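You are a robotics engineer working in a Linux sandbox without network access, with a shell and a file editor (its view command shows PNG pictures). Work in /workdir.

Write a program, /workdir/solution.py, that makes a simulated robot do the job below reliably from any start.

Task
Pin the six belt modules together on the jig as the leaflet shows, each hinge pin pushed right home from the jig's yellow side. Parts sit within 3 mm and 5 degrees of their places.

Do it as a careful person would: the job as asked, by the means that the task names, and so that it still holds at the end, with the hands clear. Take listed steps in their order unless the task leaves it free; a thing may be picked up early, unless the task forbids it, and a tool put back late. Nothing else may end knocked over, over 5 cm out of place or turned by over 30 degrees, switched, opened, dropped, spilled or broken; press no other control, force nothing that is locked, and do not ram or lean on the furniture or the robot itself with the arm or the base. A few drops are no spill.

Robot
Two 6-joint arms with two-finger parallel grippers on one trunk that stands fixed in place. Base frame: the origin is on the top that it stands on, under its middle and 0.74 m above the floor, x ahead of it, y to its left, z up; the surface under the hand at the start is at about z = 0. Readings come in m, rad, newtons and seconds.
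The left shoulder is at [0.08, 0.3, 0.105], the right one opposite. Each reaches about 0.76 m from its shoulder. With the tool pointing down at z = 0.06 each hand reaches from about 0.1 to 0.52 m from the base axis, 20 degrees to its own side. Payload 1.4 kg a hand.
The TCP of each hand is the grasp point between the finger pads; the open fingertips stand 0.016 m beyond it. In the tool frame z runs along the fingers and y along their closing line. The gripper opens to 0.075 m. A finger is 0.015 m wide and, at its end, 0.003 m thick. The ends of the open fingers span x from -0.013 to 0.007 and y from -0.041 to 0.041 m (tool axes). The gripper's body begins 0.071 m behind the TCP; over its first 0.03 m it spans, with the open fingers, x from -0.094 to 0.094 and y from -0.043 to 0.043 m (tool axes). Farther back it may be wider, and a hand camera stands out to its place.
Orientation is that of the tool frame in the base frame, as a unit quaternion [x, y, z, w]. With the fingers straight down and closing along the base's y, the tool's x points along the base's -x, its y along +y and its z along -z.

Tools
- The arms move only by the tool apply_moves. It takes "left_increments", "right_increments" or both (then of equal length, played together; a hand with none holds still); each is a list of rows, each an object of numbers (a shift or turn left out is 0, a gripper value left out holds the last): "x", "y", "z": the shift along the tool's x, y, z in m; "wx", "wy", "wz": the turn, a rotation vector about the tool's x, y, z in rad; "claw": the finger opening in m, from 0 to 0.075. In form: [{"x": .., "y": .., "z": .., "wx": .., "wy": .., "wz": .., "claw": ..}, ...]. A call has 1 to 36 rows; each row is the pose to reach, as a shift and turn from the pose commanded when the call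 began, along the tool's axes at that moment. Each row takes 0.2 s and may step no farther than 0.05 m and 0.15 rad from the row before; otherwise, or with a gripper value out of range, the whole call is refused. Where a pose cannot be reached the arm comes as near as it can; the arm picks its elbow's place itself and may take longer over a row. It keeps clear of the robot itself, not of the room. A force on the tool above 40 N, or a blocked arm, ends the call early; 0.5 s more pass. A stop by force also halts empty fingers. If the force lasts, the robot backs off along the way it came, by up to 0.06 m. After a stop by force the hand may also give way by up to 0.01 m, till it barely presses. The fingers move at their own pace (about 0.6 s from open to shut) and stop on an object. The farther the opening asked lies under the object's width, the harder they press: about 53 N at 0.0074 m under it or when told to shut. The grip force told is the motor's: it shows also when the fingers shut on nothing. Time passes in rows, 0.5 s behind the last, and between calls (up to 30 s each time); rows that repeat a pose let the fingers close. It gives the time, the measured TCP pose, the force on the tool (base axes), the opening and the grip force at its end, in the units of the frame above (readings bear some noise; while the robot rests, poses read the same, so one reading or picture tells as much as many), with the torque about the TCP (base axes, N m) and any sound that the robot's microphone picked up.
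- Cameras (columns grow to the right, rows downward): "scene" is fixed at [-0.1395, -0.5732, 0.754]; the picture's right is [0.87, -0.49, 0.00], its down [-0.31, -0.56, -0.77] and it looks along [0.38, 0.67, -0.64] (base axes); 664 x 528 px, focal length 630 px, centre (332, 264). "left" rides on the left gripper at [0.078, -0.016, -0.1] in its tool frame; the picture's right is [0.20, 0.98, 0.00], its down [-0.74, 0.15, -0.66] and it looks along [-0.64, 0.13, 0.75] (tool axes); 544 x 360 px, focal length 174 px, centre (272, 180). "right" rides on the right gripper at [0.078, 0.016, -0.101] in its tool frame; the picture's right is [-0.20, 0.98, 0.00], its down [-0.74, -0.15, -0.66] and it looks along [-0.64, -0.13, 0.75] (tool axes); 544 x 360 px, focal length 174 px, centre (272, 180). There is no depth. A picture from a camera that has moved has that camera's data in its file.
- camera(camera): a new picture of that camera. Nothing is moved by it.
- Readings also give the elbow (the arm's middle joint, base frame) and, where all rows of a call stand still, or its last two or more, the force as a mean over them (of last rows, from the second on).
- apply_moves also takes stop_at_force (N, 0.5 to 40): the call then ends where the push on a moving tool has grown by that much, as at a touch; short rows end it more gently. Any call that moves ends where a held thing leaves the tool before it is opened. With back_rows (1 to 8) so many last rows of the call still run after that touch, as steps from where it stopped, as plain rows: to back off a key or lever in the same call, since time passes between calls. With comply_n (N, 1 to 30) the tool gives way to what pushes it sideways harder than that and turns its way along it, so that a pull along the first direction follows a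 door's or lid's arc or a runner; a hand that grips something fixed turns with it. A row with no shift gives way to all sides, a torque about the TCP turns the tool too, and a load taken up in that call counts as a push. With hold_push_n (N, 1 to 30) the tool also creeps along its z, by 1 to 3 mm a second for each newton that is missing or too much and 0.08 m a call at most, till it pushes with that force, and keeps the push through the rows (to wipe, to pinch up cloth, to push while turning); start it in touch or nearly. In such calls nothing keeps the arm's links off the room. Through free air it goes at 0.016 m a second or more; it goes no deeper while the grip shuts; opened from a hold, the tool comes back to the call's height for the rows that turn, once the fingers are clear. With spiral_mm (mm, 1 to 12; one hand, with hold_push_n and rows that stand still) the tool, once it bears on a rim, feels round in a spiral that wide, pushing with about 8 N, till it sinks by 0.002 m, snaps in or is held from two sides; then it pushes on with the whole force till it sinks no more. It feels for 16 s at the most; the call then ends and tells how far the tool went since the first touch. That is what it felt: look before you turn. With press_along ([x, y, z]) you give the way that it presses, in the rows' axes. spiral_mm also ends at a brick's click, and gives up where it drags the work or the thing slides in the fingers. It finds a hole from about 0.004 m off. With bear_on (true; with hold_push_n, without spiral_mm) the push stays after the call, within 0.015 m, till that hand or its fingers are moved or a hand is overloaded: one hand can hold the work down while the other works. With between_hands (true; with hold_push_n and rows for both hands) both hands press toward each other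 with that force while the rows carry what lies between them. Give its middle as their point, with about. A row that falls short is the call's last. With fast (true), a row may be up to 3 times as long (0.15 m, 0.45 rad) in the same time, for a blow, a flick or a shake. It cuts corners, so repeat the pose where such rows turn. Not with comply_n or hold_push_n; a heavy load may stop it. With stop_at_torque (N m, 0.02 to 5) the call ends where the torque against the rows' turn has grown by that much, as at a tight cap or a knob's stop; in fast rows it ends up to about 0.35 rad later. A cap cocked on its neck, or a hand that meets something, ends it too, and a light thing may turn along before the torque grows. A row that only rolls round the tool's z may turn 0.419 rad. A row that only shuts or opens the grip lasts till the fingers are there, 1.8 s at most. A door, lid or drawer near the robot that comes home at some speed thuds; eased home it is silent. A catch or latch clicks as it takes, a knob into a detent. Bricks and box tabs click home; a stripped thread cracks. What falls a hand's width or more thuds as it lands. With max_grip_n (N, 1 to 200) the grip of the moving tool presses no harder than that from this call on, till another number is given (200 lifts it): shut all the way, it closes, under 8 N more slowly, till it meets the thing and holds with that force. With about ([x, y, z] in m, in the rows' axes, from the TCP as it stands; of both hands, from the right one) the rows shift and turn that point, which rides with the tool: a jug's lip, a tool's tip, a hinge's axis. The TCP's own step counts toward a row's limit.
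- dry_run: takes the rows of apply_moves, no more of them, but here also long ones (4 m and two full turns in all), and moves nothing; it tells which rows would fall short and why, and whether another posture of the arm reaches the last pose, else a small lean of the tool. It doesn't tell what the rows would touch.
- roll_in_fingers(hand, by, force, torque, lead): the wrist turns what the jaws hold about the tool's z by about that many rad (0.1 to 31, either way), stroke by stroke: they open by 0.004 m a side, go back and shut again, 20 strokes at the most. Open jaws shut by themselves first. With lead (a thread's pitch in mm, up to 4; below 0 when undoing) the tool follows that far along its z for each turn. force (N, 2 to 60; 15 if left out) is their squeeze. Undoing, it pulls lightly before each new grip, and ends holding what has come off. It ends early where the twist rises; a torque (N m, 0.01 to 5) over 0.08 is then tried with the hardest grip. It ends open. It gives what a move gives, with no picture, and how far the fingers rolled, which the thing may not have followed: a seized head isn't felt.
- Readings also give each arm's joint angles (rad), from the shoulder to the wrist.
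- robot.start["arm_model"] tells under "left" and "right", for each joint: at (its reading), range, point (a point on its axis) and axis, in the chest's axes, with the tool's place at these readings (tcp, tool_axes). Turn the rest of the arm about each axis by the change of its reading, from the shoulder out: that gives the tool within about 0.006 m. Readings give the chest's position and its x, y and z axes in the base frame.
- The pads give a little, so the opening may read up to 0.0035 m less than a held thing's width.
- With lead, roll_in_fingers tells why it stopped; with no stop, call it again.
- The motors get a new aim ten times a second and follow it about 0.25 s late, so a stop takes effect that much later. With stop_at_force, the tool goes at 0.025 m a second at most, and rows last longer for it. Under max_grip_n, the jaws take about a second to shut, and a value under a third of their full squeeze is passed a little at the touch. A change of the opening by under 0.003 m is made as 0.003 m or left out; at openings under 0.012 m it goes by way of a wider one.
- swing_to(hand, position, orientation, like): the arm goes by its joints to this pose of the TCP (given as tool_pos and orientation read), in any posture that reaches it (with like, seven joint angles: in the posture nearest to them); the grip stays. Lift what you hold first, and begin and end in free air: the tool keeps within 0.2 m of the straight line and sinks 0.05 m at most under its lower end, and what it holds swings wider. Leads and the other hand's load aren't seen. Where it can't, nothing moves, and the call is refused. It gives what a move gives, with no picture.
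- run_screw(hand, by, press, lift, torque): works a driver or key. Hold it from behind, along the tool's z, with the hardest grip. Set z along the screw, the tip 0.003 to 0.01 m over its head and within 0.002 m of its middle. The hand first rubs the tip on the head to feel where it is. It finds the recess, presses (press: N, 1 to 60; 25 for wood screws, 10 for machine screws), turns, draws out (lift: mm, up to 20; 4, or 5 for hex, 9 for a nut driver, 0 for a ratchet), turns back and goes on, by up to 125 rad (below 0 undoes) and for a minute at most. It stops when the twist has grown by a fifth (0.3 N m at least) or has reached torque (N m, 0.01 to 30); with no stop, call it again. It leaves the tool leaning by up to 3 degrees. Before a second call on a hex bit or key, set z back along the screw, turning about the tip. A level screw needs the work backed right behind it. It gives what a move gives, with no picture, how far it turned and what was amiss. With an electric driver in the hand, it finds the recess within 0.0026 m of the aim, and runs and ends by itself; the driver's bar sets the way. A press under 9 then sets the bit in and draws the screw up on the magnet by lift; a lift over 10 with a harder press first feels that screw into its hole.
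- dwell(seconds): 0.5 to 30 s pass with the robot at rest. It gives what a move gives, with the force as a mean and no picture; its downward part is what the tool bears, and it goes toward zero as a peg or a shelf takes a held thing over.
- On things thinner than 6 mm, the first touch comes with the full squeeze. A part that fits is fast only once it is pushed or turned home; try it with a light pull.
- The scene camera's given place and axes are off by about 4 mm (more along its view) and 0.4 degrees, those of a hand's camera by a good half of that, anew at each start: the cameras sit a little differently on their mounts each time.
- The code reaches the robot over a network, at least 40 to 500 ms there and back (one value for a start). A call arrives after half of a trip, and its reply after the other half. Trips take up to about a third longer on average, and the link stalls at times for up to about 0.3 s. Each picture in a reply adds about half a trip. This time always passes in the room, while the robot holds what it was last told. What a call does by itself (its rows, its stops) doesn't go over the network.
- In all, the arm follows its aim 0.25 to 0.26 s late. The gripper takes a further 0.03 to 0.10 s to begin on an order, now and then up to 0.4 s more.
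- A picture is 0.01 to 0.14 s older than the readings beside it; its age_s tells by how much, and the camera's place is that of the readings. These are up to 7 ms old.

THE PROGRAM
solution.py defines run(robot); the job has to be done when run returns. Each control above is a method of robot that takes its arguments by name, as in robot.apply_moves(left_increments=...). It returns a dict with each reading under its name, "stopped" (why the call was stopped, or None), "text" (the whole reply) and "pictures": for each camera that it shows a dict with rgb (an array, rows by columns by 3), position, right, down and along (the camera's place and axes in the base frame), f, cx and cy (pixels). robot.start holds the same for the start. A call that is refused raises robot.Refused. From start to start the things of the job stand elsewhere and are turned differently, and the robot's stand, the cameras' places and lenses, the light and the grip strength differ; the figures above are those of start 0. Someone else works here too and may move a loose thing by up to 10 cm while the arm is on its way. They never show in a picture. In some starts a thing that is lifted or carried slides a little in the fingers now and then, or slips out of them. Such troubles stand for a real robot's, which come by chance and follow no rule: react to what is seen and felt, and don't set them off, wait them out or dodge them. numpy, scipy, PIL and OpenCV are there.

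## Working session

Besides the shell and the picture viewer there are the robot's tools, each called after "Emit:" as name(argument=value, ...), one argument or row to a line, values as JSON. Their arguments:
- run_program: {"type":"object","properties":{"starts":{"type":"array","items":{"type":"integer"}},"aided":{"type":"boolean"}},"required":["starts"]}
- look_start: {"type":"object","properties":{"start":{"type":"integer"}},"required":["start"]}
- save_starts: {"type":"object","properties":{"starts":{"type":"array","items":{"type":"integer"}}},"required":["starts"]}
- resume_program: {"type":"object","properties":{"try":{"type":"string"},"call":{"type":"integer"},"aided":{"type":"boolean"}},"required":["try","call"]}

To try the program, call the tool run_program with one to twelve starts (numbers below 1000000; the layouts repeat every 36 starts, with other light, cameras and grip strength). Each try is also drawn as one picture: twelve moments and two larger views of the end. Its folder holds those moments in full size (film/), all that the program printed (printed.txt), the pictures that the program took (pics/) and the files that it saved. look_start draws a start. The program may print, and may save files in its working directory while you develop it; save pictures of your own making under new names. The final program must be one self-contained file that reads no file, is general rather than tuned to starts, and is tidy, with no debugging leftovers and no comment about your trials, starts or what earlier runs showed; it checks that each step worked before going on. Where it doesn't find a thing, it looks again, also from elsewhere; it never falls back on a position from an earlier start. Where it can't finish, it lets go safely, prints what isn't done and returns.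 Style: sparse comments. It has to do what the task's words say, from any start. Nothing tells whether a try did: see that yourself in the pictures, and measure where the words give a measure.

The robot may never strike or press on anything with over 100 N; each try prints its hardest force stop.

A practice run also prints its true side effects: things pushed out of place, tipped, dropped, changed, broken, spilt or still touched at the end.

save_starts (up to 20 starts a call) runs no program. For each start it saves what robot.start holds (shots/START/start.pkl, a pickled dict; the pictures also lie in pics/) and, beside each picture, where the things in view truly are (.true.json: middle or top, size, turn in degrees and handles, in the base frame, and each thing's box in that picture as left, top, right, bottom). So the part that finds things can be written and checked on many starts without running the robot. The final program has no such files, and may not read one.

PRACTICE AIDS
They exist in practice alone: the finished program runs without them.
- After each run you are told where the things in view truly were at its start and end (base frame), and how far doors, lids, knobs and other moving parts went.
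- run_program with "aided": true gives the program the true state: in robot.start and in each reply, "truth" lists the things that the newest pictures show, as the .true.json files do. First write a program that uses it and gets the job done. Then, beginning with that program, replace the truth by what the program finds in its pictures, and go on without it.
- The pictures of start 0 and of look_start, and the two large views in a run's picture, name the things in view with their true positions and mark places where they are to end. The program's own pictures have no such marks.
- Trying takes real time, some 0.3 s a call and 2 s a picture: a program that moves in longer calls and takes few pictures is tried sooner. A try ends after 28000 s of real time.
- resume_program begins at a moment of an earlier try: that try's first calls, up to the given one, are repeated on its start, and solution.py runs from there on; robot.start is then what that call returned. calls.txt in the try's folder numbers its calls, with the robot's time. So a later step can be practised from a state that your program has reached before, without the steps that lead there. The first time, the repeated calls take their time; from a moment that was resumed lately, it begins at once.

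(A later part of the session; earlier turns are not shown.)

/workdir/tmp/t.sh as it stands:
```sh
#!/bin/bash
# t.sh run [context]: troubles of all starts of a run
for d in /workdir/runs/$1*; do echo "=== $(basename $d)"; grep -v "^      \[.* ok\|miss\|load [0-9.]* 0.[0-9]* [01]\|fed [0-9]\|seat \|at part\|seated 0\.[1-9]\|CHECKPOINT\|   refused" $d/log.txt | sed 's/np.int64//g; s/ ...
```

Emit:
run_program(
  starts=[288,307,324,343,290,292,293,294,295,296,297,298],
  aided=true,
)

```text
start 288: the program ran to its end; ended at 1087 s after 452 calls; force stops 0; side effects: none; picture: runs/036_start288/film.png
truly, at the start (base frame, m): belt module middle [0.175, 0.423, 0.008], turned -173.0 degrees; flight module middle [0.296, 0.485, 0.022], turned -102.0 degrees; belt module middle [0.293, 0.366, 0.008], turned -65.0 degrees; belt module middle [0.129, 0.554, 0.008], turned 1.0 degrees; flight module middle [0.034, 0.626, 0.022], turned 70.0 degrees; belt module middle [0.327, 0.648, 0.008], turned 112.0 degrees; hinge pin middle [0.217, -0.003, 0.021], turned -90.0 degrees; hinge pin middle [0.217, -0.048, 0.021], turned -90.0 degrees; hinge pin middle [0.217, -0.089, 0.021], turned -90.0 degrees; hinge pin middle [0.217, -0.134, 0.021], turned -90.0 degrees; hinge pin middle [0.217, -0.175, 0.021], turned -90.0 degrees; leaflet middle [0.462, 0.191, 0.133], turned -84.0 degrees
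truly, at the end (base frame, m): belt module middle [0.205, 0.105, 0.044], turned 90.0 degrees; flight module middle [0.205, 0.257, 0.058], turned 91.0 degrees; belt module middle [0.205, 0.219, 0.044], turned 91.0 degrees; belt module middle [0.205, 0.181, 0.044], turned 90.0 degrees; flight module middle [0.205, 0.143, 0.058], turned -88.0 degrees; belt module middle [0.205, 0.295, 0.044], turned -89.0 degrees; hinge pin middle [0.199, 0.276, 0.044], turned -89.0 degrees; hinge pin middle [0.2, 0.238, 0.044], turned -89.0 degrees; hinge pin middle [0.199, 0.2, 0.044], turned -89.0 degrees; hinge pin middle [0.199, 0.162, 0.044], turned -89.0 degrees; hinge pin middle [0.2, 0.124, 0.044], turned -89.0 degrees
The belt is pinned.
troubles 1 odd 0 calls 453

start 307: the program ran to its end; ended at 1914 s after 684 calls; force stops 0; side effects: none; picture: runs/036_start307/film.png
truly, at the start (base frame, m): belt module middle [0.216, -0.009, 0.008], turned 138.0 degrees; flight module middle [0.109, -0.021, 0.022], turned 142.0 degrees; belt module middle [0.331, -0.056, 0.008], turned -5.0 degrees; belt module middle [0.048, 0.111, 0.008], turned 170.0 degrees; flight module middle [0.317, 0.085, 0.022], turned 26.0 degrees; belt module middle [0.31, 0.239, 0.008], turned -18.0 degrees; hinge pin middle [0.217, -0.453, 0.021], turned -90.0 degrees; hinge pin middle [0.217, -0.498, 0.021], turned -90.0 degrees; hinge pin middle [0.217, -0.539, 0.021], turned -90.0 degrees; hinge pin middle [0.217, -0.584, 0.021], turned -90.0 degrees; hinge pin middle [0.217, -0.625, 0.021], turned -90.0 degrees; leaflet middle [0.501, -0.299, 0.133], turned -95.0 degrees
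truly, at the end (base frame, m): belt module middle [0.205, -0.155, 0.044], turned 92.0 degrees; flight module middle [0.205, -0.307, 0.058], turned 90.0 degrees; belt module middle [0.205, -0.231, 0.044], turned 90.0 degrees; belt module middle [0.205, -0.269, 0.044], turned 90.0 degrees; flight module middle [0.205, -0.193, 0.058], turned 90.0 degrees; belt module middle [0.205, -0.345, 0.044], turned 91.0 degrees; hinge pin middle [0.2, -0.212, 0.044], turned -90.0 degrees; hinge pin middle [0.2, -0.25, 0.044], turned -90.0 degrees; hinge pin middle [0.199, -0.326, 0.044], turned -90.0 degrees; hinge pin middle [0.199, -0.288, 0.044], turned -90.0 degrees; hinge pin middle [0.2, -0.174, 0.044], turned -89.0 degrees
The belt is pinned.
troubles 9 odd 0 calls 685

start 324: the program ran to its end; ended at 1047 s after 448 calls; force stops 0; side effects: none; picture: runs/036_start324/film.png
truly, at the start (base frame, m): belt module middle [0.175, 0.423, 0.008], turned -173.0 degrees; flight module middle [0.296, 0.485, 0.022], turned -102.0 degrees; belt module middle [0.293, 0.366, 0.008], turned -65.0 degrees; belt module middle [0.129, 0.554, 0.008], turned 1.0 degrees; flight module middle [0.034, 0.626, 0.022], turned 70.0 degrees; belt module middle [0.327, 0.648, 0.008], turned 112.0 degrees; hinge pin middle [0.217, -0.003, 0.021], turned -90.0 degrees; hinge pin middle [0.217, -0.048, 0.021], turned -90.0 degrees; hinge pin middle [0.217, -0.089, 0.021], turned -90.0 degrees; hinge pin middle [0.217, -0.134, 0.021], turned -90.0 degrees; hinge pin middle [0.217, -0.175, 0.021], turned -90.0 degrees; leaflet middle [0.462, 0.191, 0.133], turned -84.0 degrees
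truly, at the end (base frame, m): belt module middle [0.205, 0.105, 0.044], turned 90.0 degrees; flight module middle [0.205, 0.257, 0.058], turned 91.0 degrees; belt module middle [0.205, 0.219, 0.044], turned 91.0 degrees; belt module middle [0.205, 0.295, 0.044], turned 91.0 degrees; flight module middle [0.205, 0.143, 0.058], turned -88.0 degrees; belt module middle [0.205, 0.181, 0.044], turned -89.0 degrees; hinge pin middle [0.2, 0.276, 0.044], turned -89.0 degrees; hinge pin middle [0.199, 0.238, 0.044], turned -89.0 degrees; hinge pin middle [0.2, 0.2, 0.044], turned -89.0 degrees; hinge pin middle [0.2, 0.162, 0.044], turned -89.0 degrees; hinge pin middle [0.2, 0.124, 0.044], turned -89.0 degrees
The belt is pinned.
troubles 2 odd 0 calls 449

start 343: the program ran to its end; ended at 1918 s after 656 calls; force stops 0; side effects: none; picture: runs/036_start343/film.png
truly, at the start (base frame, m): belt module middle [0.216, -0.009, 0.008], turned 138.0 degrees; flight module middle [0.109, -0.021, 0.022], turned 142.0 degrees; belt module middle [0.331, -0.056, 0.008], turned -5.0 degrees; belt module middle [0.048, 0.111, 0.008], turned 170.0 degrees; flight module middle [0.317, 0.085, 0.022], turned 26.0 degrees; belt module middle [0.31, 0.239, 0.008], turned -18.0 degrees; hinge pin middle [0.217, -0.453, 0.021], turned -90.0 degrees; hinge pin middle [0.217, -0.498, 0.021], turned -90.0 degrees; hinge pin middle [0.217, -0.539, 0.021], turned -90.0 degrees; hinge pin middle [0.217, -0.584, 0.021], turned -90.0 degrees; hinge pin middle [0.217, -0.625, 0.021], turned -90.0 degrees; leaflet middle [0.501, -0.299, 0.133], turned -95.0 degrees
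truly, at the end (base frame, m): belt module middle [0.205, -0.155, 0.044], turned 92.0 degrees; flight module middle [0.205, -0.307, 0.058], turned 90.0 degrees; belt module middle [0.205, -0.231, 0.044], turned 90.0 degrees; belt module middle [0.205, -0.269, 0.044], turned 90.0 degrees; flight module middle [0.205, -0.193, 0.058], turned 90.0 degrees; belt module middle [0.205, -0.345, 0.044], turned 91.0 degrees; hinge pin middle [0.2, -0.212, 0.044], turned -90.0 degrees; hinge pin middle [0.2, -0.288, 0.044], turned -90.0 degrees; hinge pin middle [0.2, -0.25, 0.044], turned -90.0 degrees; hinge pin middle [0.199, -0.326, 0.044], turned -89.0 degrees; hinge pin middle [0.2, -0.174, 0.044], turned -89.0 degrees
The belt is pinned.
troubles 5 odd 0 calls 657

start 290: the program ran to its end; ended at 855 s after 429 calls; force stops 0; side effects: none; picture: runs/036_start290/film.png
truly, at the start (base frame, m): belt module middle [0.157, 0.082, 0.008], turned -170.0 degrees; flight module middle [0.298, 0.348, 0.022], turned -14.0 degrees; belt module middle [0.337, 0.239, 0.008], turned 81.0 degrees; belt module middle [0.213, 0.291, 0.008], turned 68.0 degrees; flight module middle [0.17, 0.472, 0.022], turned 45.0 degrees; belt module middle [0.45, 0.331, 0.008], turned 30.0 degrees; hinge pin middle [0.267, -0.153, 0.021], turned -90.0 degrees; hinge pin middle [0.267, -0.198, 0.021], turned -90.0 degrees; hinge pin middle [0.267, -0.239, 0.021], turned -90.0 degrees; hinge pin middle [0.267, -0.284, 0.021], turned -90.0 degrees; hinge pin middle [0.267, -0.325, 0.021], turned -90.0 degrees; leaflet middle [0.521, 0.009, 0.133], turned -91.0 degrees
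truly, at the end (base frame, m): belt module middle [0.255, 0.145, 0.044], turned -89.0 degrees; flight module middle [0.255, 0.107, 0.058], turned -89.0 degrees; belt module middle [0.255, 0.069, 0.044], turned 91.0 degrees; belt module middle [0.255, 0.031, 0.044], turned -89.0 degrees; flight module middle [0.255, -0.007, 0.058], turned -88.0 degrees; belt module middle [0.255, -0.045, 0.044], turned -90.0 degrees; hinge pin middle [0.249, 0.126, 0.044], turned -89.0 degrees; hinge pin middle [0.25, 0.088, 0.044], turned -89.0 degrees; hinge pin middle [0.25, 0.05, 0.044], turned -89.0 degrees; hinge pin middle [0.25, 0.012, 0.044], turned -88.0 degrees; hinge pin middle [0.25, -0.026, 0.044], turned -89.0 degrees
The belt is pinned.
troubles 1 odd 0 calls 430

start 292: the program ran to its end; ended at 834 s after 392 calls; force stops 0; side effects: none; picture: runs/036_start292/film.png
truly, at the start (base frame, m): belt module middle [0.151, 0.151, 0.008], turned 70.0 degrees; flight module middle [0.436, 0.298, 0.022], turned -91.0 degrees; belt module middle [0.335, 0.213, 0.008], turned -162.0 degrees; belt module middle [0.309, 0.341, 0.008], turned -114.0 degrees; flight module middle [0.195, 0.513, 0.022], turned -148.0 degrees; hinge pin middle [0.267, -0.153, 0.021], turned -90.0 degrees; hinge pin middle [0.267, -0.198, 0.021], turned -90.0 degrees; hinge pin middle [0.267, -0.325, 0.021], turned -90.0 degrees; leaflet middle [0.54, 0.011, 0.133], turned -107.0 degrees
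truly, at the end (base frame, m): belt module middle [0.255, -0.045, 0.044], turned 90.0 degrees; flight module middle [0.255, 0.107, 0.058], turned 91.0 degrees; belt module middle [0.255, 0.031, 0.044], turned 92.0 degrees; belt module middle [0.255, 0.145, 0.044], turned 91.0 degrees; flight module middle [0.255, -0.007, 0.058], turned 91.0 degrees; belt module middle [0.255, 0.069, 0.044], turned -88.0 degrees; hinge pin middle [0.25, 0.126, 0.044], turned -89.0 degrees; hinge pin middle [0.25, 0.088, 0.044], turned -89.0 degrees; hinge pin middle [0.25, 0.05, 0.044], turned -88.0 degrees; hinge pin middle [0.25, -0.026, 0.044], turned -90.0 degrees
The belt is pinned.
troubles 0 odd 0 calls 393

start 293: the program ran to its end; ended at 890 s after 423 calls; force stops 0; side effects: none; picture: runs/036_start293/film.png
truly, at the start (base frame, m): belt module middle [0.157, -0.003, 0.008], turned -57.0 degrees; flight module middle [0.363, 0.103, 0.022], turned 163.0 degrees; belt module middle [0.351, 0.009, 0.008], turned -85.0 degrees; belt module middle [0.268, 0.119, 0.008], turned -71.0 degrees; flight module middle [0.096, 0.097, 0.022], turned 31.0 degrees; belt module middle [0.33, 0.24, 0.008], turned 123.0 degrees; hinge pin middle [0.267, -0.353, 0.021], turned -90.0 degrees; hinge pin middle [0.267, -0.398, 0.021], turned -90.0 degrees; hinge pin middle [0.267, -0.439, 0.021], turned -90.0 degrees; hinge pin middle [0.267, -0.484, 0.021], turned -90.0 degrees; hinge pin middle [0.267, -0.525, 0.021], turned -90.0 degrees
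truly, at the end (base frame, m): belt module middle [0.255, -0.055, 0.044], turned -88.0 degrees; flight module middle [0.255, -0.093, 0.058], turned 90.0 degrees; belt module middle [0.255, -0.131, 0.044], turned -90.0 degrees; belt module middle [0.255, -0.169, 0.044], turned -90.0 degrees; flight module middle [0.255, -0.207, 0.058], turned 90.0 degrees; belt module middle [0.255, -0.245, 0.044], turned -90.0 degrees; hinge pin middle [0.25, -0.074, 0.044], turned -89.0 degrees; hinge pin middle [0.25, -0.112, 0.044], turned -90.0 degrees; hinge pin middle [0.25, -0.226, 0.044], turned -90.0 degrees; hinge pin middle [0.25, -0.188, 0.044], turned -90.0 degrees; hinge pin middle [0.249, -0.15, 0.044], turned -90.0 degrees
The belt is pinned.
troubles 0 odd 0 calls 424

start 294: the program ran to its end; ended at 827 s after 390 calls; force stops 0; side effects: none; picture: runs/036_start294/film.png
truly, at the start (base frame, m): belt module middle [0.227, 0.017, 0.008], turned 54.0 degrees; flight module middle [0.331, 0.104, 0.022], turned 158.0 degrees; belt module middle [0.379, -0.014, 0.008], turned -84.0 degrees; belt module middle [0.12, 0.142, 0.008], turned -174.0 degrees; flight module middle [0.33, 0.248, 0.022], turned 170.0 degrees; belt module middle [0.471, 0.193, 0.008], turned -107.0 degrees; hinge pin middle [0.267, -0.403, 0.021], turned -90.0 degrees; hinge pin middle [0.267, -0.448, 0.021], turned -90.0 degrees; hinge pin middle [0.267, -0.489, 0.021], turned -90.0 degrees; hinge pin middle [0.267, -0.534, 0.021], turned -90.0 degrees; hinge pin middle [0.267, -0.575, 0.021], turned -90.0 degrees; leaflet middle [0.495, -0.312, 0.133], turned -91.0 degrees
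truly, at the end (base frame, m): belt module middle [0.255, -0.105, 0.044], turned 90.0 degrees; flight module middle [0.255, -0.143, 0.058], turned 92.0 degrees; belt module middle [0.255, -0.181, 0.044], turned -89.0 degrees; belt module middle [0.255, -0.295, 0.044], turned 90.0 degrees; flight module middle [0.255, -0.257, 0.058], turned -90.0 degrees; belt module middle [0.255, -0.219, 0.044], turned 91.0 degrees; hinge pin middle [0.25, -0.162, 0.044], turned -88.0 degrees; hinge pin middle [0.25, -0.276, 0.044], turned -90.0 degrees; hinge pin middle [0.25, -0.238, 0.044], turned -90.0 degrees; hinge pin middle [0.25, -0.2, 0.044], turned -89.0 degrees; hinge pin middle [0.264, -0.551, 0.01], turned -169.0 degrees
Not done: pin 1 is not home
troubles 3 odd 1 calls 391

start 295: the program ran to its end; ended at 921 s after 410 calls; force stops 0; side effects: none; picture: runs/036_start295/film.png
truly, at the start (base frame, m): belt module middle [0.101, 0.101, 0.008], turned 50.0 degrees; flight module middle [0.466, 0.219, 0.022], turned 2.0 degrees; belt module middle [0.331, 0.172, 0.008], turned -23.0 degrees; belt module middle [0.186, 0.183, 0.008], turned 84.0 degrees; belt module middle [0.303, 0.326, 0.008], turned 125.0 degrees; hinge pin middle [0.267, -0.253, 0.021], turned -90.0 degrees; hinge pin middle [0.267, -0.298, 0.021], turned -90.0 degrees; hinge pin middle [0.267, -0.339, 0.021], turned -90.0 degrees; hinge pin middle [0.267, -0.384, 0.021], turned -90.0 degrees; hinge pin middle [0.267, -0.425, 0.021], turned -90.0 degrees; leaflet middle [0.489, -0.102, 0.133], turned -94.0 degrees
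truly, at the end (base frame, m): belt module middle [0.255, -0.069, 0.044], turned 90.0 degrees; flight module middle [0.255, -0.107, 0.058], turned -90.0 degrees; belt module middle [0.255, -0.031, 0.044], turned -90.0 degrees; flight module middle [0.255, 0.007, 0.058], turned 92.0 degrees; belt module middle [0.255, 0.045, 0.044], turned -89.0 degrees; hinge pin middle [0.25, -0.05, 0.044], turned -90.0 degrees; hinge pin middle [0.25, 0.026, 0.044], turned -88.0 degrees; hinge pin middle [0.25, -0.012, 0.044], turned 92.0 degrees; hinge pin middle [0.249, -0.088, 0.044], turned -90.0 degrees; hinge pin middle [0.249, -0.126, 0.044], turned -90.0 degrees
The belt is pinned.
troubles 1 odd 1 calls 411

start 296: the program ran to its end; ended at 906 s after 427 calls; force stops 0; side effects: none; picture: runs/036_start296/film.png
truly, at the start (base frame, m): belt module middle [0.157, -0.035, 0.008], turned -146.0 degrees; flight module middle [0.461, 0.028, 0.022], turned 113.0 degrees; belt module middle [0.336, 0.014, 0.008], turned 75.0 degrees; belt module middle [0.25, 0.011, 0.008], turned -84.0 degrees; flight module middle [0.325, 0.249, 0.022], turned -176.0 degrees; belt module middle [0.463, 0.128, 0.008], turned 163.0 degrees; hinge pin middle [0.267, -0.403, 0.021], turned -90.0 degrees; hinge pin middle [0.267, -0.448, 0.021], turned -90.0 degrees; hinge pin middle [0.267, -0.489, 0.021], turned -90.0 degrees; hinge pin middle [0.267, -0.534, 0.021], turned -90.0 degrees; hinge pin middle [0.267, -0.575, 0.021], turned -90.0 degrees
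truly, at the end (base frame, m): belt module middle [0.255, -0.181, 0.044], turned 90.0 degrees; flight module middle [0.255, -0.257, 0.058], turned -90.0 degrees; belt module middle [0.255, -0.219, 0.044], turned -90.0 degrees; belt module middle [0.255, -0.105, 0.044], turned -88.0 degrees; flight module middle [0.255, -0.143, 0.058], turned 91.0 degrees; belt module middle [0.255, -0.295, 0.044], turned -90.0 degrees; hinge pin middle [0.25, -0.124, 0.044], turned -88.0 degrees; hinge pin middle [0.25, -0.276, 0.044], turned -90.0 degrees; hinge pin middle [0.249, -0.238, 0.044], turned -90.0 degrees; hinge pin middle [0.25, -0.2, 0.044], turned -90.0 degrees; hinge pin middle [0.249, -0.162, 0.044], turned -89.0 degrees
The belt is pinned.
troubles 0 odd 0 calls 428

start 297: the program ran to its end; ended at 824 s after 414 calls; force stops 0; side effects: none; picture: runs/036_start297/film.png
truly, at the start (base frame, m): belt module middle [0.144, 0.409, 0.008], turned -43.0 degrees; flight module middle [0.294, 0.498, 0.022], turned -90.0 degrees; belt module middle [0.357, 0.336, 0.008], turned 82.0 degrees; belt module middle [0.121, 0.557, 0.008], turned -126.0 degrees; flight module middle [0.185, 0.658, 0.022], turned -136.0 degrees; belt module middle [0.355, 0.592, 0.008], turned -96.0 degrees; hinge pin middle [0.267, 0.047, 0.021], turned -90.0 degrees; hinge pin middle [0.267, 0.002, 0.021], turned -90.0 degrees; hinge pin middle [0.267, -0.039, 0.021], turned -90.0 degrees; hinge pin middle [0.267, -0.084, 0.021], turned -90.0 degrees; hinge pin middle [0.267, -0.125, 0.021], turned -90.0 degrees
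truly, at the end (base frame, m): belt module middle [0.255, 0.155, 0.044], turned -89.0 degrees; flight module middle [0.255, 0.307, 0.058], turned 91.0 degrees; belt module middle [0.255, 0.345, 0.044], turned 92.0 degrees; belt module middle [0.255, 0.269, 0.044], turned 91.0 degrees; flight module middle [0.255, 0.193, 0.058], turned 92.0 degrees; belt module middle [0.255, 0.231, 0.044], turned 92.0 degrees; hinge pin middle [0.25, 0.288, 0.044], turned -89.0 degrees; hinge pin middle [0.25, 0.326, 0.044], turned -89.0 degrees; hinge pin middle [0.25, 0.25, 0.044], turned -89.0 degrees; hinge pin middle [0.25, 0.212, 0.044], turned -88.0 degrees; hinge pin middle [0.25, 0.174, 0.044], turned -88.0 degrees
The belt is pinned.
troubles 0 odd 0 calls 415

start 298: the program ran to its end; ended at 790 s after 392 calls; force stops 0; side effects: none; picture: runs/036_start298/film.png
truly, at the start (base frame, m): belt module middle [0.163, 0.14, 0.008], turned -76.0 degrees; flight module middle [0.381, 0.394, 0.022], turned -94.0 degrees; belt module middle [0.226, 0.313, 0.008], turned -104.0 degrees; belt module middle [0.223, 0.396, 0.008], turned 79.0 degrees; flight module middle [0.092, 0.494, 0.022], turned 160.0 degrees; belt module middle [0.476, 0.381, 0.008], turned -142.0 degrees; hinge pin middle [0.267, -0.153, 0.021], turned -90.0 degrees; hinge pin middle [0.267, -0.198, 0.021], turned -90.0 degrees; hinge pin middle [0.267, -0.239, 0.021], turned -90.0 degrees; hinge pin middle [0.267, -0.284, 0.021], turned -90.0 degrees; hinge pin middle [0.267, -0.325, 0.021], turned -90.0 degrees; leaflet middle [0.53, 0.001, 0.133], turned -95.0 degrees
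truly, at the end (base frame, m): belt module middle [0.255, -0.045, 0.044], turned -90.0 degrees; flight module middle [0.255, 0.107, 0.058], turned 91.0 degrees; belt module middle [0.255, 0.031, 0.044], turned 92.0 degrees; belt module middle [0.255, 0.145, 0.044], turned -89.0 degrees; flight module middle [0.255, -0.007, 0.058], turned -89.0 degrees; belt module middle [0.255, 0.069, 0.044], turned 91.0 degrees; hinge pin middle [0.25, 0.126, 0.044], turned -89.0 degrees; hinge pin middle [0.25, 0.088, 0.044], turned -89.0 degrees; hinge pin middle [0.25, 0.05, 0.044], turned -88.0 degrees; hinge pin middle [0.249, -0.026, 0.044], turned -90.0 degrees; hinge pin middle [0.25, 0.012, 0.044], turned -89.0 degrees
The belt is pinned.
troubles 1 odd 0 calls 393
```

```bash
cd /workdir; bash tmp/t.sh 036 3 | cut -c1-190 | head -190
```

```text
=== 036_start288
PUSH 0 left 7.28 lean -30 roll -30 yaw 90
   pushed [  5.2   0.   -2.3   2.3 -22.4  12.1]
   pin out 4.59 0.91 [-0.  -0.5 -0.3]
TROUBLE pin 1 is not home a pin does not go home
=== 036_start290
PLAN 1 [449.9 343.5   8. ] left 0.0 turn 1 grip 59 variant 0 rest None []
      [79] 1 FAIL s0.00 e0.02 c0.04 n429 [-0.2  0.1  0.2  0.1  0.2 -0.2]
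      [79] 1 FAIL s0.00 e0.14 c0.32 n496 [-0.9 -0.5 -0.9 -0.9  0.9 -0.1]
TROUBLE module 4 is not on the jig something is not where it was
=== 036_start292
=== 036_start293
=== 036_start294
PLAN 4 [ 266.7 -578.3   20.7] right 0.26 turn 3 grip 2 variant 7 rest None []
   width 0.01
   !! 327 apply_moves stopped in row 6 (right hand): the held thing left the tool; the commanded pose is now the measured one {'stopped in row 6 (right hand)': 'the held thing left the tool;
TROUBLE pin 2 is not home the right arm fell short: stopped in row 6 (right hand): the held thing left the tool; the commanded pose is now the measured one
--
PUSH 1 right 0.2 lean 20 roll -15 yaw 90
   pushed [-0.3 -0.4  0.  -0.4  1.2 -4.3]
   pin out -1.03 0.97 [ 0.  -0.3 -0.2]
TROUBLE pin 1 is not home no hand can bring a part to its place
=== 036_start295
PLAN 4 [ 250.9 -341.4   21. ] right 1.89 turn 4 grip 5 variant 22 rest None []
   width 0.01
   !! 296 apply_moves stopped in row 5 (right hand): the held thing left the tool; the commanded pose is now the measured one {'stopped in row 5 (right hand)': 'the held thing left the tool;
TROUBLE pin 1 is not home the right arm fell short: stopped in row 5 (right hand): the held thing left the tool; the commanded pose is now the measured one
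=== 036_start296
=== 036_start297
=== 036_start298
PLAN 1 [209.8 397.9   8. ] left 0.0 turn 1 grip 25 variant 1 rest None []
      [21] 1 FAIL s0.00 e0.00 c0.00 n400 [-0.   0.   0.1  0.2  0.1 -0. ]
      [21] 1 FAIL s0.00 e0.00 c0.00 n398 [-0.   0.   0.1  0.2  0.1 -0. ]
TROUBLE module 1 is not on the jig something is not where it was
=== 036_start307
PLAN 1 [321.2  11.4   8. ] right 0.03 turn 1 grip 24 variant 0 rest None []
      [58] 1 FAIL s0.00 e0.00 c0.00 n358 [ 0.  -0.  -0.1 -0.2 -0.  -0. ]
      [58] 1 FAIL s0.00 e0.00 c0.00 n358 [ 0.  -0.  -0.1 -0.1 -0.  -0. ]
TROUBLE module 3 is not on the jig something is not where it was
--
      [273] rack FAIL s0.00 e0.00 c0.00 n0 [0. 0. 0. 0. 0. 0.]
      [273] 4 FAIL s0.00 e0.39 c0.58 n178 [ 0.1 -0.1 -0.1  0.2  0.2 -0.2]
      [273] 4 FAIL s0.00 e0.23 c0.57 n180 [ 0.  -0.  -0.   0.1  0.1 -0.1]
TROUBLE pin 5 is not home something is not where it was
--
      [286] rack FAIL s0.00 e0.00 c0.00 n0 [0. 0. 0. 0. 0. 0.]
      [291] rack FAIL s0.00 e0.00 c0.00 n0 [0. 0. 0. 0. 0. 0.]
      [291] 4 FAIL s0.00 e0.37 c0.58 n184 [ 0.  -0.1 -0.   0.2  0.2 -0.1]
TROUBLE pin 5 is not home a pin is not where it was
--
      [307] rack FAIL s0.00 e0.00 c0.00 n0 [0. 0. 0. 0. 0. 0.]
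      [312] rack FAIL s0.00 e0.00 c0.00 n0 [0. 0. 0. 0. 0. 0.]
      [312] 4 FAIL s0.00 e0.40 c0.58 n182 [ 0.  -0.1 -0.   0.2  0.2 -0.1]
TROUBLE pin 5 is not home a pin is not where it was
--
      [337] rack FAIL s0.00 e0.00 c0.00 n0 [0. 0. 0. 0. 0. 0.]
      [342] rack FAIL s0.00 e0.00 c0.00 n0 [0. 0. 0. 0. 0. 0.]
      [342] 4 FAIL s0.00 e0.37 c0.60 n181 [ 0.  -0.1 -0.   0.1  0.1 -0.1]
TROUBLE pin 5 is not home a pin is not where it was
--
      [359] rack FAIL s0.00 e0.00 c0.00 n0 [0. 0. 0. 0. 0. 0.]
      [364] rack FAIL s0.00 e0.00 c0.00 n0 [0. 0. 0. 0. 0. 0.]
      [364] 4 FAIL s0.00 e0.37 c0.60 n183 [ 0.  -0.1 -0.   0.1  0.2 -0.1]
TROUBLE pin 5 is not home a pin is not where it was
--
      [380] rack FAIL s0.00 e0.00 c0.00 n0 [0. 0. 0. 0. 0. 0.]
      [385] rack FAIL s0.00 e0.00 c0.00 n0 [0. 0. 0. 0. 0. 0.]
      [385] 4 FAIL s0.00 e0.37 c0.61 n185 [ 0.  -0.1 -0.1  0.2  0.2 -0.2]
TROUBLE pin 5 is not home a pin is not where it was
--
   fed to 29.10
   pin out 29.62 0.99 [ 0.1 -1.4 -2.3]
PUSH 2 left 0.91 lean 0 roll -30 yaw 270
TROUBLE pin 3 is not home the left arm fell short: out of reach or held up
PUSH 2 left 0.8 lean 0 roll -30 yaw 270
TROUBLE pin 3 is not home the left arm fell short: out of reach or held up
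=== 036_start324
PLAN 1 [336.8 647.8   8. ] left 0.08 turn 1 grip 24 variant 1 rest None []
      [80] 1 FAIL s0.00 e0.00 c0.00 n369 [ 0.  0.  0.  0. -0.  0.]
      [80] 1 FAIL s0.00 e0.00 c0.00 n369 [ 0.  0.  0.  0. -0. -0.]
TROUBLE module 4 is not on the jig something is not where it was
--
PUSH 0 left 7.23 lean -30 roll -30 yaw 90
   pushed [  2.6   0.3  -1.9  -0.9 -17.    6.5]
   pin out 4.73 0.91 [-0.  -0.7 -0.3]
TROUBLE pin 1 is not home a pin does not go home
=== 036_start343
      [184] 4 FAIL s0.00 e0.52 c0.65 n172 [ 0.  -0.   0.  -0.   0.1 -0. ]
      [189] 4 FAIL s0.00 e0.46 c0.54 n177 [ 0.  -0.   0.  -0.1  0.1 -0. ]
      [189] 4 FAIL s0.00 e0.23 c0.57 n182 [ 0.  -0.   0.  -0.1  0.1 -0. ]
TROUBLE pin 4 is not home something is not where it was
--
      [215] 4 FAIL s0.00 e0.41 c0.66 n169 [-0. -0.  0.  0.  0. -0.]
      [217] 4 FAIL s0.00 e0.45 c0.55 n177 [ 0.  -0.1  0.  -0.   0.1 -0. ]
      [217] 4 FAIL s0.00 e0.24 c0.57 n181 [ 0. -0.  0. -0.  0.  0.]
TROUBLE pin 4 is not home something is not where it was
--
      [237] 4 FAIL s0.00 e0.57 c0.66 n169 [ 0.  0.  0. -0. -0.  0.]
      [241] 4 FAIL s0.00 e0.45 c0.56 n180 [ 0.  -0.3  0.5 -0.3  0.4 -0. ]
      [241] 4 FAIL s0.00 e0.28 c0.57 n185 [ 0.  -0.1  0.2 -0.2  0.   0.1]
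TROUBLE pin 4 is not home something is not where it was
--
      [366] rack FAIL s0.00 e0.00 c0.44 n0 [0. 0. 0. 0. 0. 0.]
      [370] jig FAIL s0.00 e0.20 c0.55 n1062 [  2.4  14.9 -11.9 -31.4 -14.8   5. ]
      [370] jig FAIL s0.00 e0.15 c0.59 n1075 [  2.4  13.9 -11.2 -30.8 -12.   -2. ]
TROUBLE pin 5 is not home something is not where it was
PLAN 4 [347.1 342.3 239.8] left 14.95 turn 0 grip 0 variant 48 rest None []
      [378] jig FAIL s0.00 e0.20 c0.58 n1057 [  3.4  14.2  -9.2 -29.8 -16.4  -1.3]
      [378] jig FAIL s0.00 e0.22 c0.57 n1072 [  3.8  15.7 -12.8 -32.4 -12.   12.3]
TROUBLE pin 5 is not home something is not where it was
```

View /workdir/runs/036_start294/film.png

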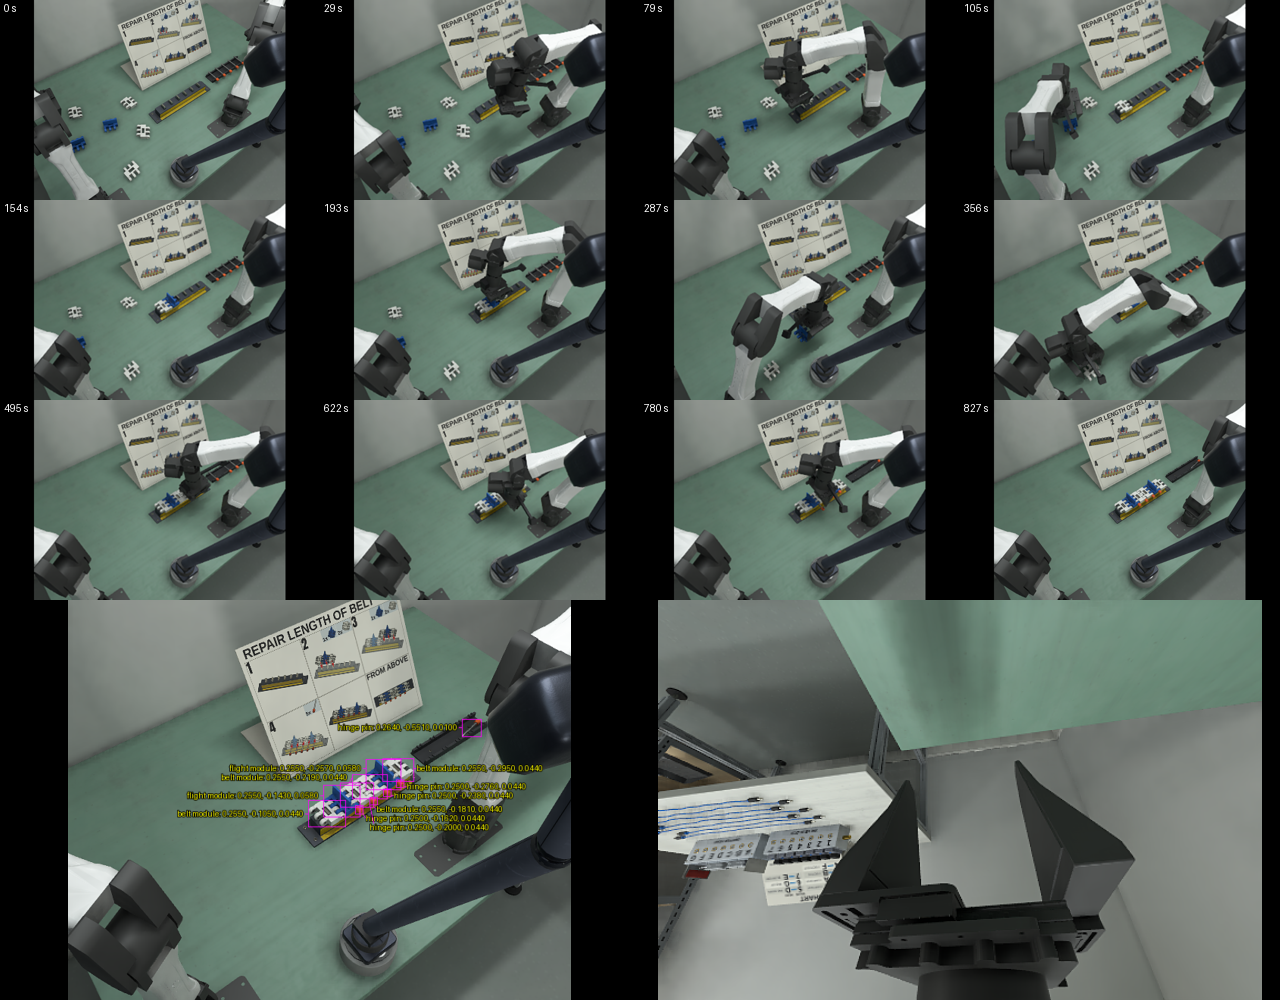

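```bash
cd /workdir && export OMP_NUM_THREADS=1 && grep -l "held thing left" runs/0[23]*/log.txt | while read f; do echo "== $f"; grep -B4 -A8 "!! .*held thing left" $f | grep "PLAN\|!!\|found pin" | sed 's/np.int64//g; s/: the held.*//' | cut -c1-120; done; ls runs | grep -c "^0[23]"; grep -A12 "!! 327" runs/036_start294/log.txt | cut -c1-150; python tmp/v.py 036_start294 333 336
```

```text
== runs/024_start151/log.txt
   !! 166 apply_moves stopped in row 7 (right hand)
   found pin [ 224.9 -430.1   20.6] [87.4 14.1 46.5] None
PLAN 4 [ 250.9 -255.6   21. ] left 1.44 turn 2 grip 13 variant 7 rest None []
== runs/025_start193/log.txt
   !! 335 apply_moves stopped in row 9 (right hand)
   found pin [ 284.5 -278.2   17.5] [ 79.2 -55.9  24.6] None
PLAN 4 [ 268.1 -336.5   21.1] right 2.84 turn 4 grip 5 variant 8 rest None []
== runs/031_start235/log.txt
   !! 925 apply_moves stopped in row 11 (left hand)
   found pin [304.3 241.7   4.1] [92.6 37.1 -6.8] None
   !! 951 apply_moves stopped in row 11 (left hand): the arm was blocked (forearm on something outside); the commanded p
== runs/034_start251/log.txt
   !! 148 apply_moves stopped in row 7 (right hand)
   found pin [ 174.1 -438.1    4.1] [-97.7 -20.4  -6.7] None
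PLAN 4 [ 267.4 -385.8   20.9] right 0.95 turn 4 grip 3 variant 7 rest None []
== runs/035_start289/log.txt
   !! 154 apply_moves stopped in row 5 (right hand)
   found pin [ 271.1 -422.8   20.6] [100.    1.2   0. ] rack
PLAN 4 [ 271.1 -422.8   20.6] right 0.84 turn 3 grip 3 variant 7 rest None []
== runs/036_start294/log.txt
   !! 327 apply_moves stopped in row 6 (right hand)
   found pin [ 264.  -555.3    8.3] [-14.   98.  -14.5] None
PLAN 4 [ 268.3 -405.8   20.9] right 0.96 turn 3 grip 4 variant 7 rest None []
== runs/036_start295/log.txt
   !! 296 apply_moves stopped in row 5 (right hand)
   found pin [ 225.6 -318.    19.7] [89.9 20.6 38.7] None
PLAN 4 [ 250.8 -299.7   21. ] right 2.78 turn 2 grip 5 variant 22 rest None []
87
   !! 327 apply_moves stopped in row 6 (right hand): the held thing left the tool; the commanded pose is now the measured one {'stopped in row 6 (righ
TROUBLE pin 2 is not home the right arm fell short: stopped in row 6 (right hand): the held thing left the tool; the commanded pose is now the measure
      [329] rack ok s0.84 e0.74 c0.95 n1293 [-1.2  0.7  0.2  0.6  1.   3.5]
      [331] rack ok s0.89 e0.86 c0.92 n794 [ 0.3 -0.5  0.3  1.3 -4.8  2.6]
   pin? [ 267.9 -583.    13. ] 0.86
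   found pin [ 264.  -555.3    8.3] [-14.   98.  -14.5] None
CHECKPOINT pin 2 is not home 332
PLAN 4 [ 268.3 -405.8   20.9] right 0.96 turn 3 grip 4 variant 7 rest None []
      [337] jig ok s0.91 e0.90 c0.93 n2717 [ 0.1 -3.4  2.2  0.4 -5.8  0.8]
      [337] rack ok s0.87 e0.79 c0.96 n947 [-0.4  0.9 -0.2  0.1 -0.4 -0.2]
      [339] jig ok s0.92 e0.90 c0.94 n2344 [-0.9 -1.4  0.4 -1.9 -2.3  0.2]
      [339] rack ok s0.89 e0.84 c0.95 n951 [-0.8  1.5 -0.2 -0.1 -1.3 -0.9]
   miss [ 0.4 -0.3 -0.2 -3.   1.1 -1.4]Traceback (most recent call last):
  File "/workdir/tmp/v.py", line 22, in <module>
    v,arm=view_at(log,off,sc,n)
          ~~~~~~~^^^^^^^^^^^^^^
  File "/workdir/tmp/v.py", line 12, in view_at
    name,k,r=log[n-off]; st=k['state']; set_state(sc,st)
                            ~^^^^^^^^^
KeyError: 'state'
```

```bash
cd /workdir && export OMP_NUM_THREADS=1 && sed -n '/CHECKPOINT pin 4/,$p' runs/036_start343/log.txt | grep -v "rack\|refused" | sed 's/np.int64//g; s/\(\.[0-9][0-9]\)[0-9]*/\1/g' | cut -c1-130 | sed -n '22,48p'; python tmp/v.py 036_start343 213 215 217 -c; cp tmp/a.png tmp/b.png; python tmp/v.py 036_start343 366 370 378 -f; grep -A14 "\[366\]" runs/036_start343/log.txt | cut -c1-150 | head -30; grep -B12 -A6 "fell short" runs/036_start307/log.txt | cut -c1-150
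```

```text
      [189] 4 FAIL s0.00 e0.46 c0.54 n177 [ 0.  -0.   0.  -0.1  0.1 -0. ]
      [189] 4 FAIL s0.00 e0.23 c0.57 n182 [ 0.  -0.   0.  -0.1  0.1 -0. ]
TROUBLE pin 4 is not home something is not where it was
      [195] jig ok s0.92 e0.92 c0.92 n2005 [-1.3 -1.2 -1.7  1.5  0.9 -0.3]
      [197] jig ok s0.90 e0.90 c0.90 n1109 [ 1.9 -1.7 -1.9  4.1  2.4 -0.1]
   pin? [ 299.3 -219.5    6. ] 0.91
   found pin [ 301.5 -191.2    4.1] [ 2.8 99.7 -6.7] None
CHECKPOINT pin 4 is not home 198
PLAN 4 [ 301.5 -191.2    4.1] left 9.36 turn 3 grip 71 variant 19 rest None []
      [203] jig ok s0.81 e0.40 c0.79 n1884 [ 13.5  10.4 -10.8 -22.3  27.3  11.9]
      [203] 4 ok s0.72 e0.67 c0.77 n161 [ 0.  -0.   0.   0.   0.1 -0.1]
      [205] jig ok s0.76 e0.44 c0.81 n1505 [ 11.2   9.6 -12.3 -26.1  10.5  16.9]
      [205] 4 FAIL s0.00 e0.59 c0.63 n171 [ 0.  -0.   0.  -0.   0.1 -0.1]
      [205] 4 ok s0.48 e0.36 c0.66 n173 [ 0. -0.  0. -0.  0. -0.]
   miss [  1.5   1.1   0.7  -0.5  -3.5 -65.4]
      [207] jig ok s0.78 e0.47 c0.75 n1534 [  7.3   7.8 -11.9 -23.2   7.4  19.8]
      [207] 4 FAIL s0.00 e0.35 c0.67 n170 [ 0. -0.  0. -0.  0. -0.]
      [207] 4 ok s0.52 e0.42 c0.65 n170 [ 0. -0.  0. -0.  0. -0.]
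   miss [-1.6 -0.  -2.4  1.3  6.8 19.8]
      [209] jig ok s0.77 e0.47 c0.76 n1492 [ 10.8   8.2 -10.7 -23.9   4.3  21.7]
      [209] 4 FAIL s0.00 e0.46 c0.64 n171 [ 0. -0.  0. -0.  0. -0.]
      [209] 4 ok s0.50 e0.39 c0.66 n172 [ 0. -0.  0. -0.  0. -0.]
   miss [  1.7   0.8  -0.4   4.1  -2.  -24.3]
      [211] jig ok s0.78 e0.45 c0.76 n1437 [  5.6   9.  -11.6 -23.7   7.   20.1]
      [211] 4 FAIL s0.00 e0.35 c0.63 n170 [ 0. -0.  0.  0.  0. -0.]
      [211] 4 ok s0.61 e0.57 c0.66 n164 [ 0. -0.  0. -0.  0. -0.]
   miss [-3.3 -1.3  2.1 -3.8  8.6 79.4]
      [366] jig ok s0.86 e0.83 c0.89 n1656 [-1.5  0.3  0.2 -0.2  0.9 -1.5]
      [366] rack FAIL s0.00 e0.00 c0.44 n0 [0. 0. 0. 0. 0. 0.]
      [366] 4 ok s0.74 e0.71 c0.77 n94 
      [366] 4 ok s0.75 e0.73 c0.77 n92 
   load 0.74 0.75 0.4
      [368] jig ok s0.64 e0.15 c0.67 n1169 [  1.   13.5  -2.8 -22.4   4.4  -8.6]
      [370] jig FAIL s0.00 e0.20 c0.55 n1062 [  2.4  14.9 -11.9 -31.4 -14.8   5. ]
      [370] jig FAIL s0.00 e0.15 c0.59 n1075 [  2.4  13.9 -11.2 -30.8 -12.   -2. ]
TROUBLE pin 5 is not home something is not where it was
CHECKPOINT pin 5 is not home 371
PLAN 4 [347.1 342.3 239.8] left 14.95 turn 0 grip 0 variant 48 rest None []
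      [376] jig ok s0.64 e0.14 c0.66 n1182 [  1.2  15.9  -6.  -24.   -1.4  -6.2]
      [378] jig FAIL s0.00 e0.20 c0.58 n1057 [  3.4  14.2  -9.2 -29.8 -16.4  -1.3]
      [378] jig FAIL s0.00 e0.22 c0.57 n1072 [  3.8  15.7 -12.8 -32.4 -12.   12.3]
TROUBLE pin 5 is not home something is not where it was
CHECKPOINT pin 5 is not home 379
PLAN 4 [348.4 341.5 241.8] left 14.96 turn 0 grip 0 variant 48 rest None []
      [384] jig ok s0.66 e0.14 c0.66 n1213 [  2.5  16.9  -6.  -28.5  -1.3   0.5]
      [506] 4 ok s0.81 e0.85 c0.77 n93 
      [506] 4 ok s0.81 e0.88 c0.75 n92 
   load 0.81 0.81 0.81
   fed to 29.102455874787907
      [509] jig ok s0.83 e0.50 c0.70 n2972 [ -3.9   8.8  -5.4 -22.1  -2.3 -12.7]
      [509] rack ok s0.78 e0.70 c0.87 n1039 [ 0.1  0.5 -0.6  0.4  0.4 -0.2]
      [509] 4 ok s0.71 e0.62 c0.82 n122 
   pin out 29.622756178228375 0.9943333 [ 0.1 -1.4 -2.3]
PUSH 2 left 0.91 lean 0 roll -30 yaw 270
      [512] jig ok s0.78 e0.42 c0.75 n2775 [ -1.8  16.   -9.1 -21.3  -2.2  -8.5]
      [514] jig ok s0.78 e0.47 c0.75 n2668 [  2.2  12.1 -12.3 -15.7  -4.2  -9.8]
   miss [ 0.1  1.   0.5 -1.3 -1.7 -0.4]
TROUBLE pin 3 is not home the left arm fell short: out of reach or held up
CHECKPOINT pin 3 is not home 523
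PUSH 2 left 0.8 lean 0 roll -30 yaw 270
TROUBLE pin 3 is not home the left arm fell short: out of reach or held up
CHECKPOINT pin 3 is not home 525
PUSH 2 left 1.29 lean 0 roll -30 yaw 270
      [527] jig ok s0.79 e0.43 c0.74 n2751 [ -1.   14.   -8.8 -19.7  -1.6 -10.2]
      [527] rack FAIL s0.00 e0.51 c0.59 n21 [-0. -0.  0. -0.  0.  0.]
      [529] jig ok s0.79 e0.46 c0.77 n2739 [ -0.8  11.2 -12.8 -12.8  -9.8  -9.1]
   miss [-0.1 -0.6 -4.8 11.4  7.  -4.1]
```

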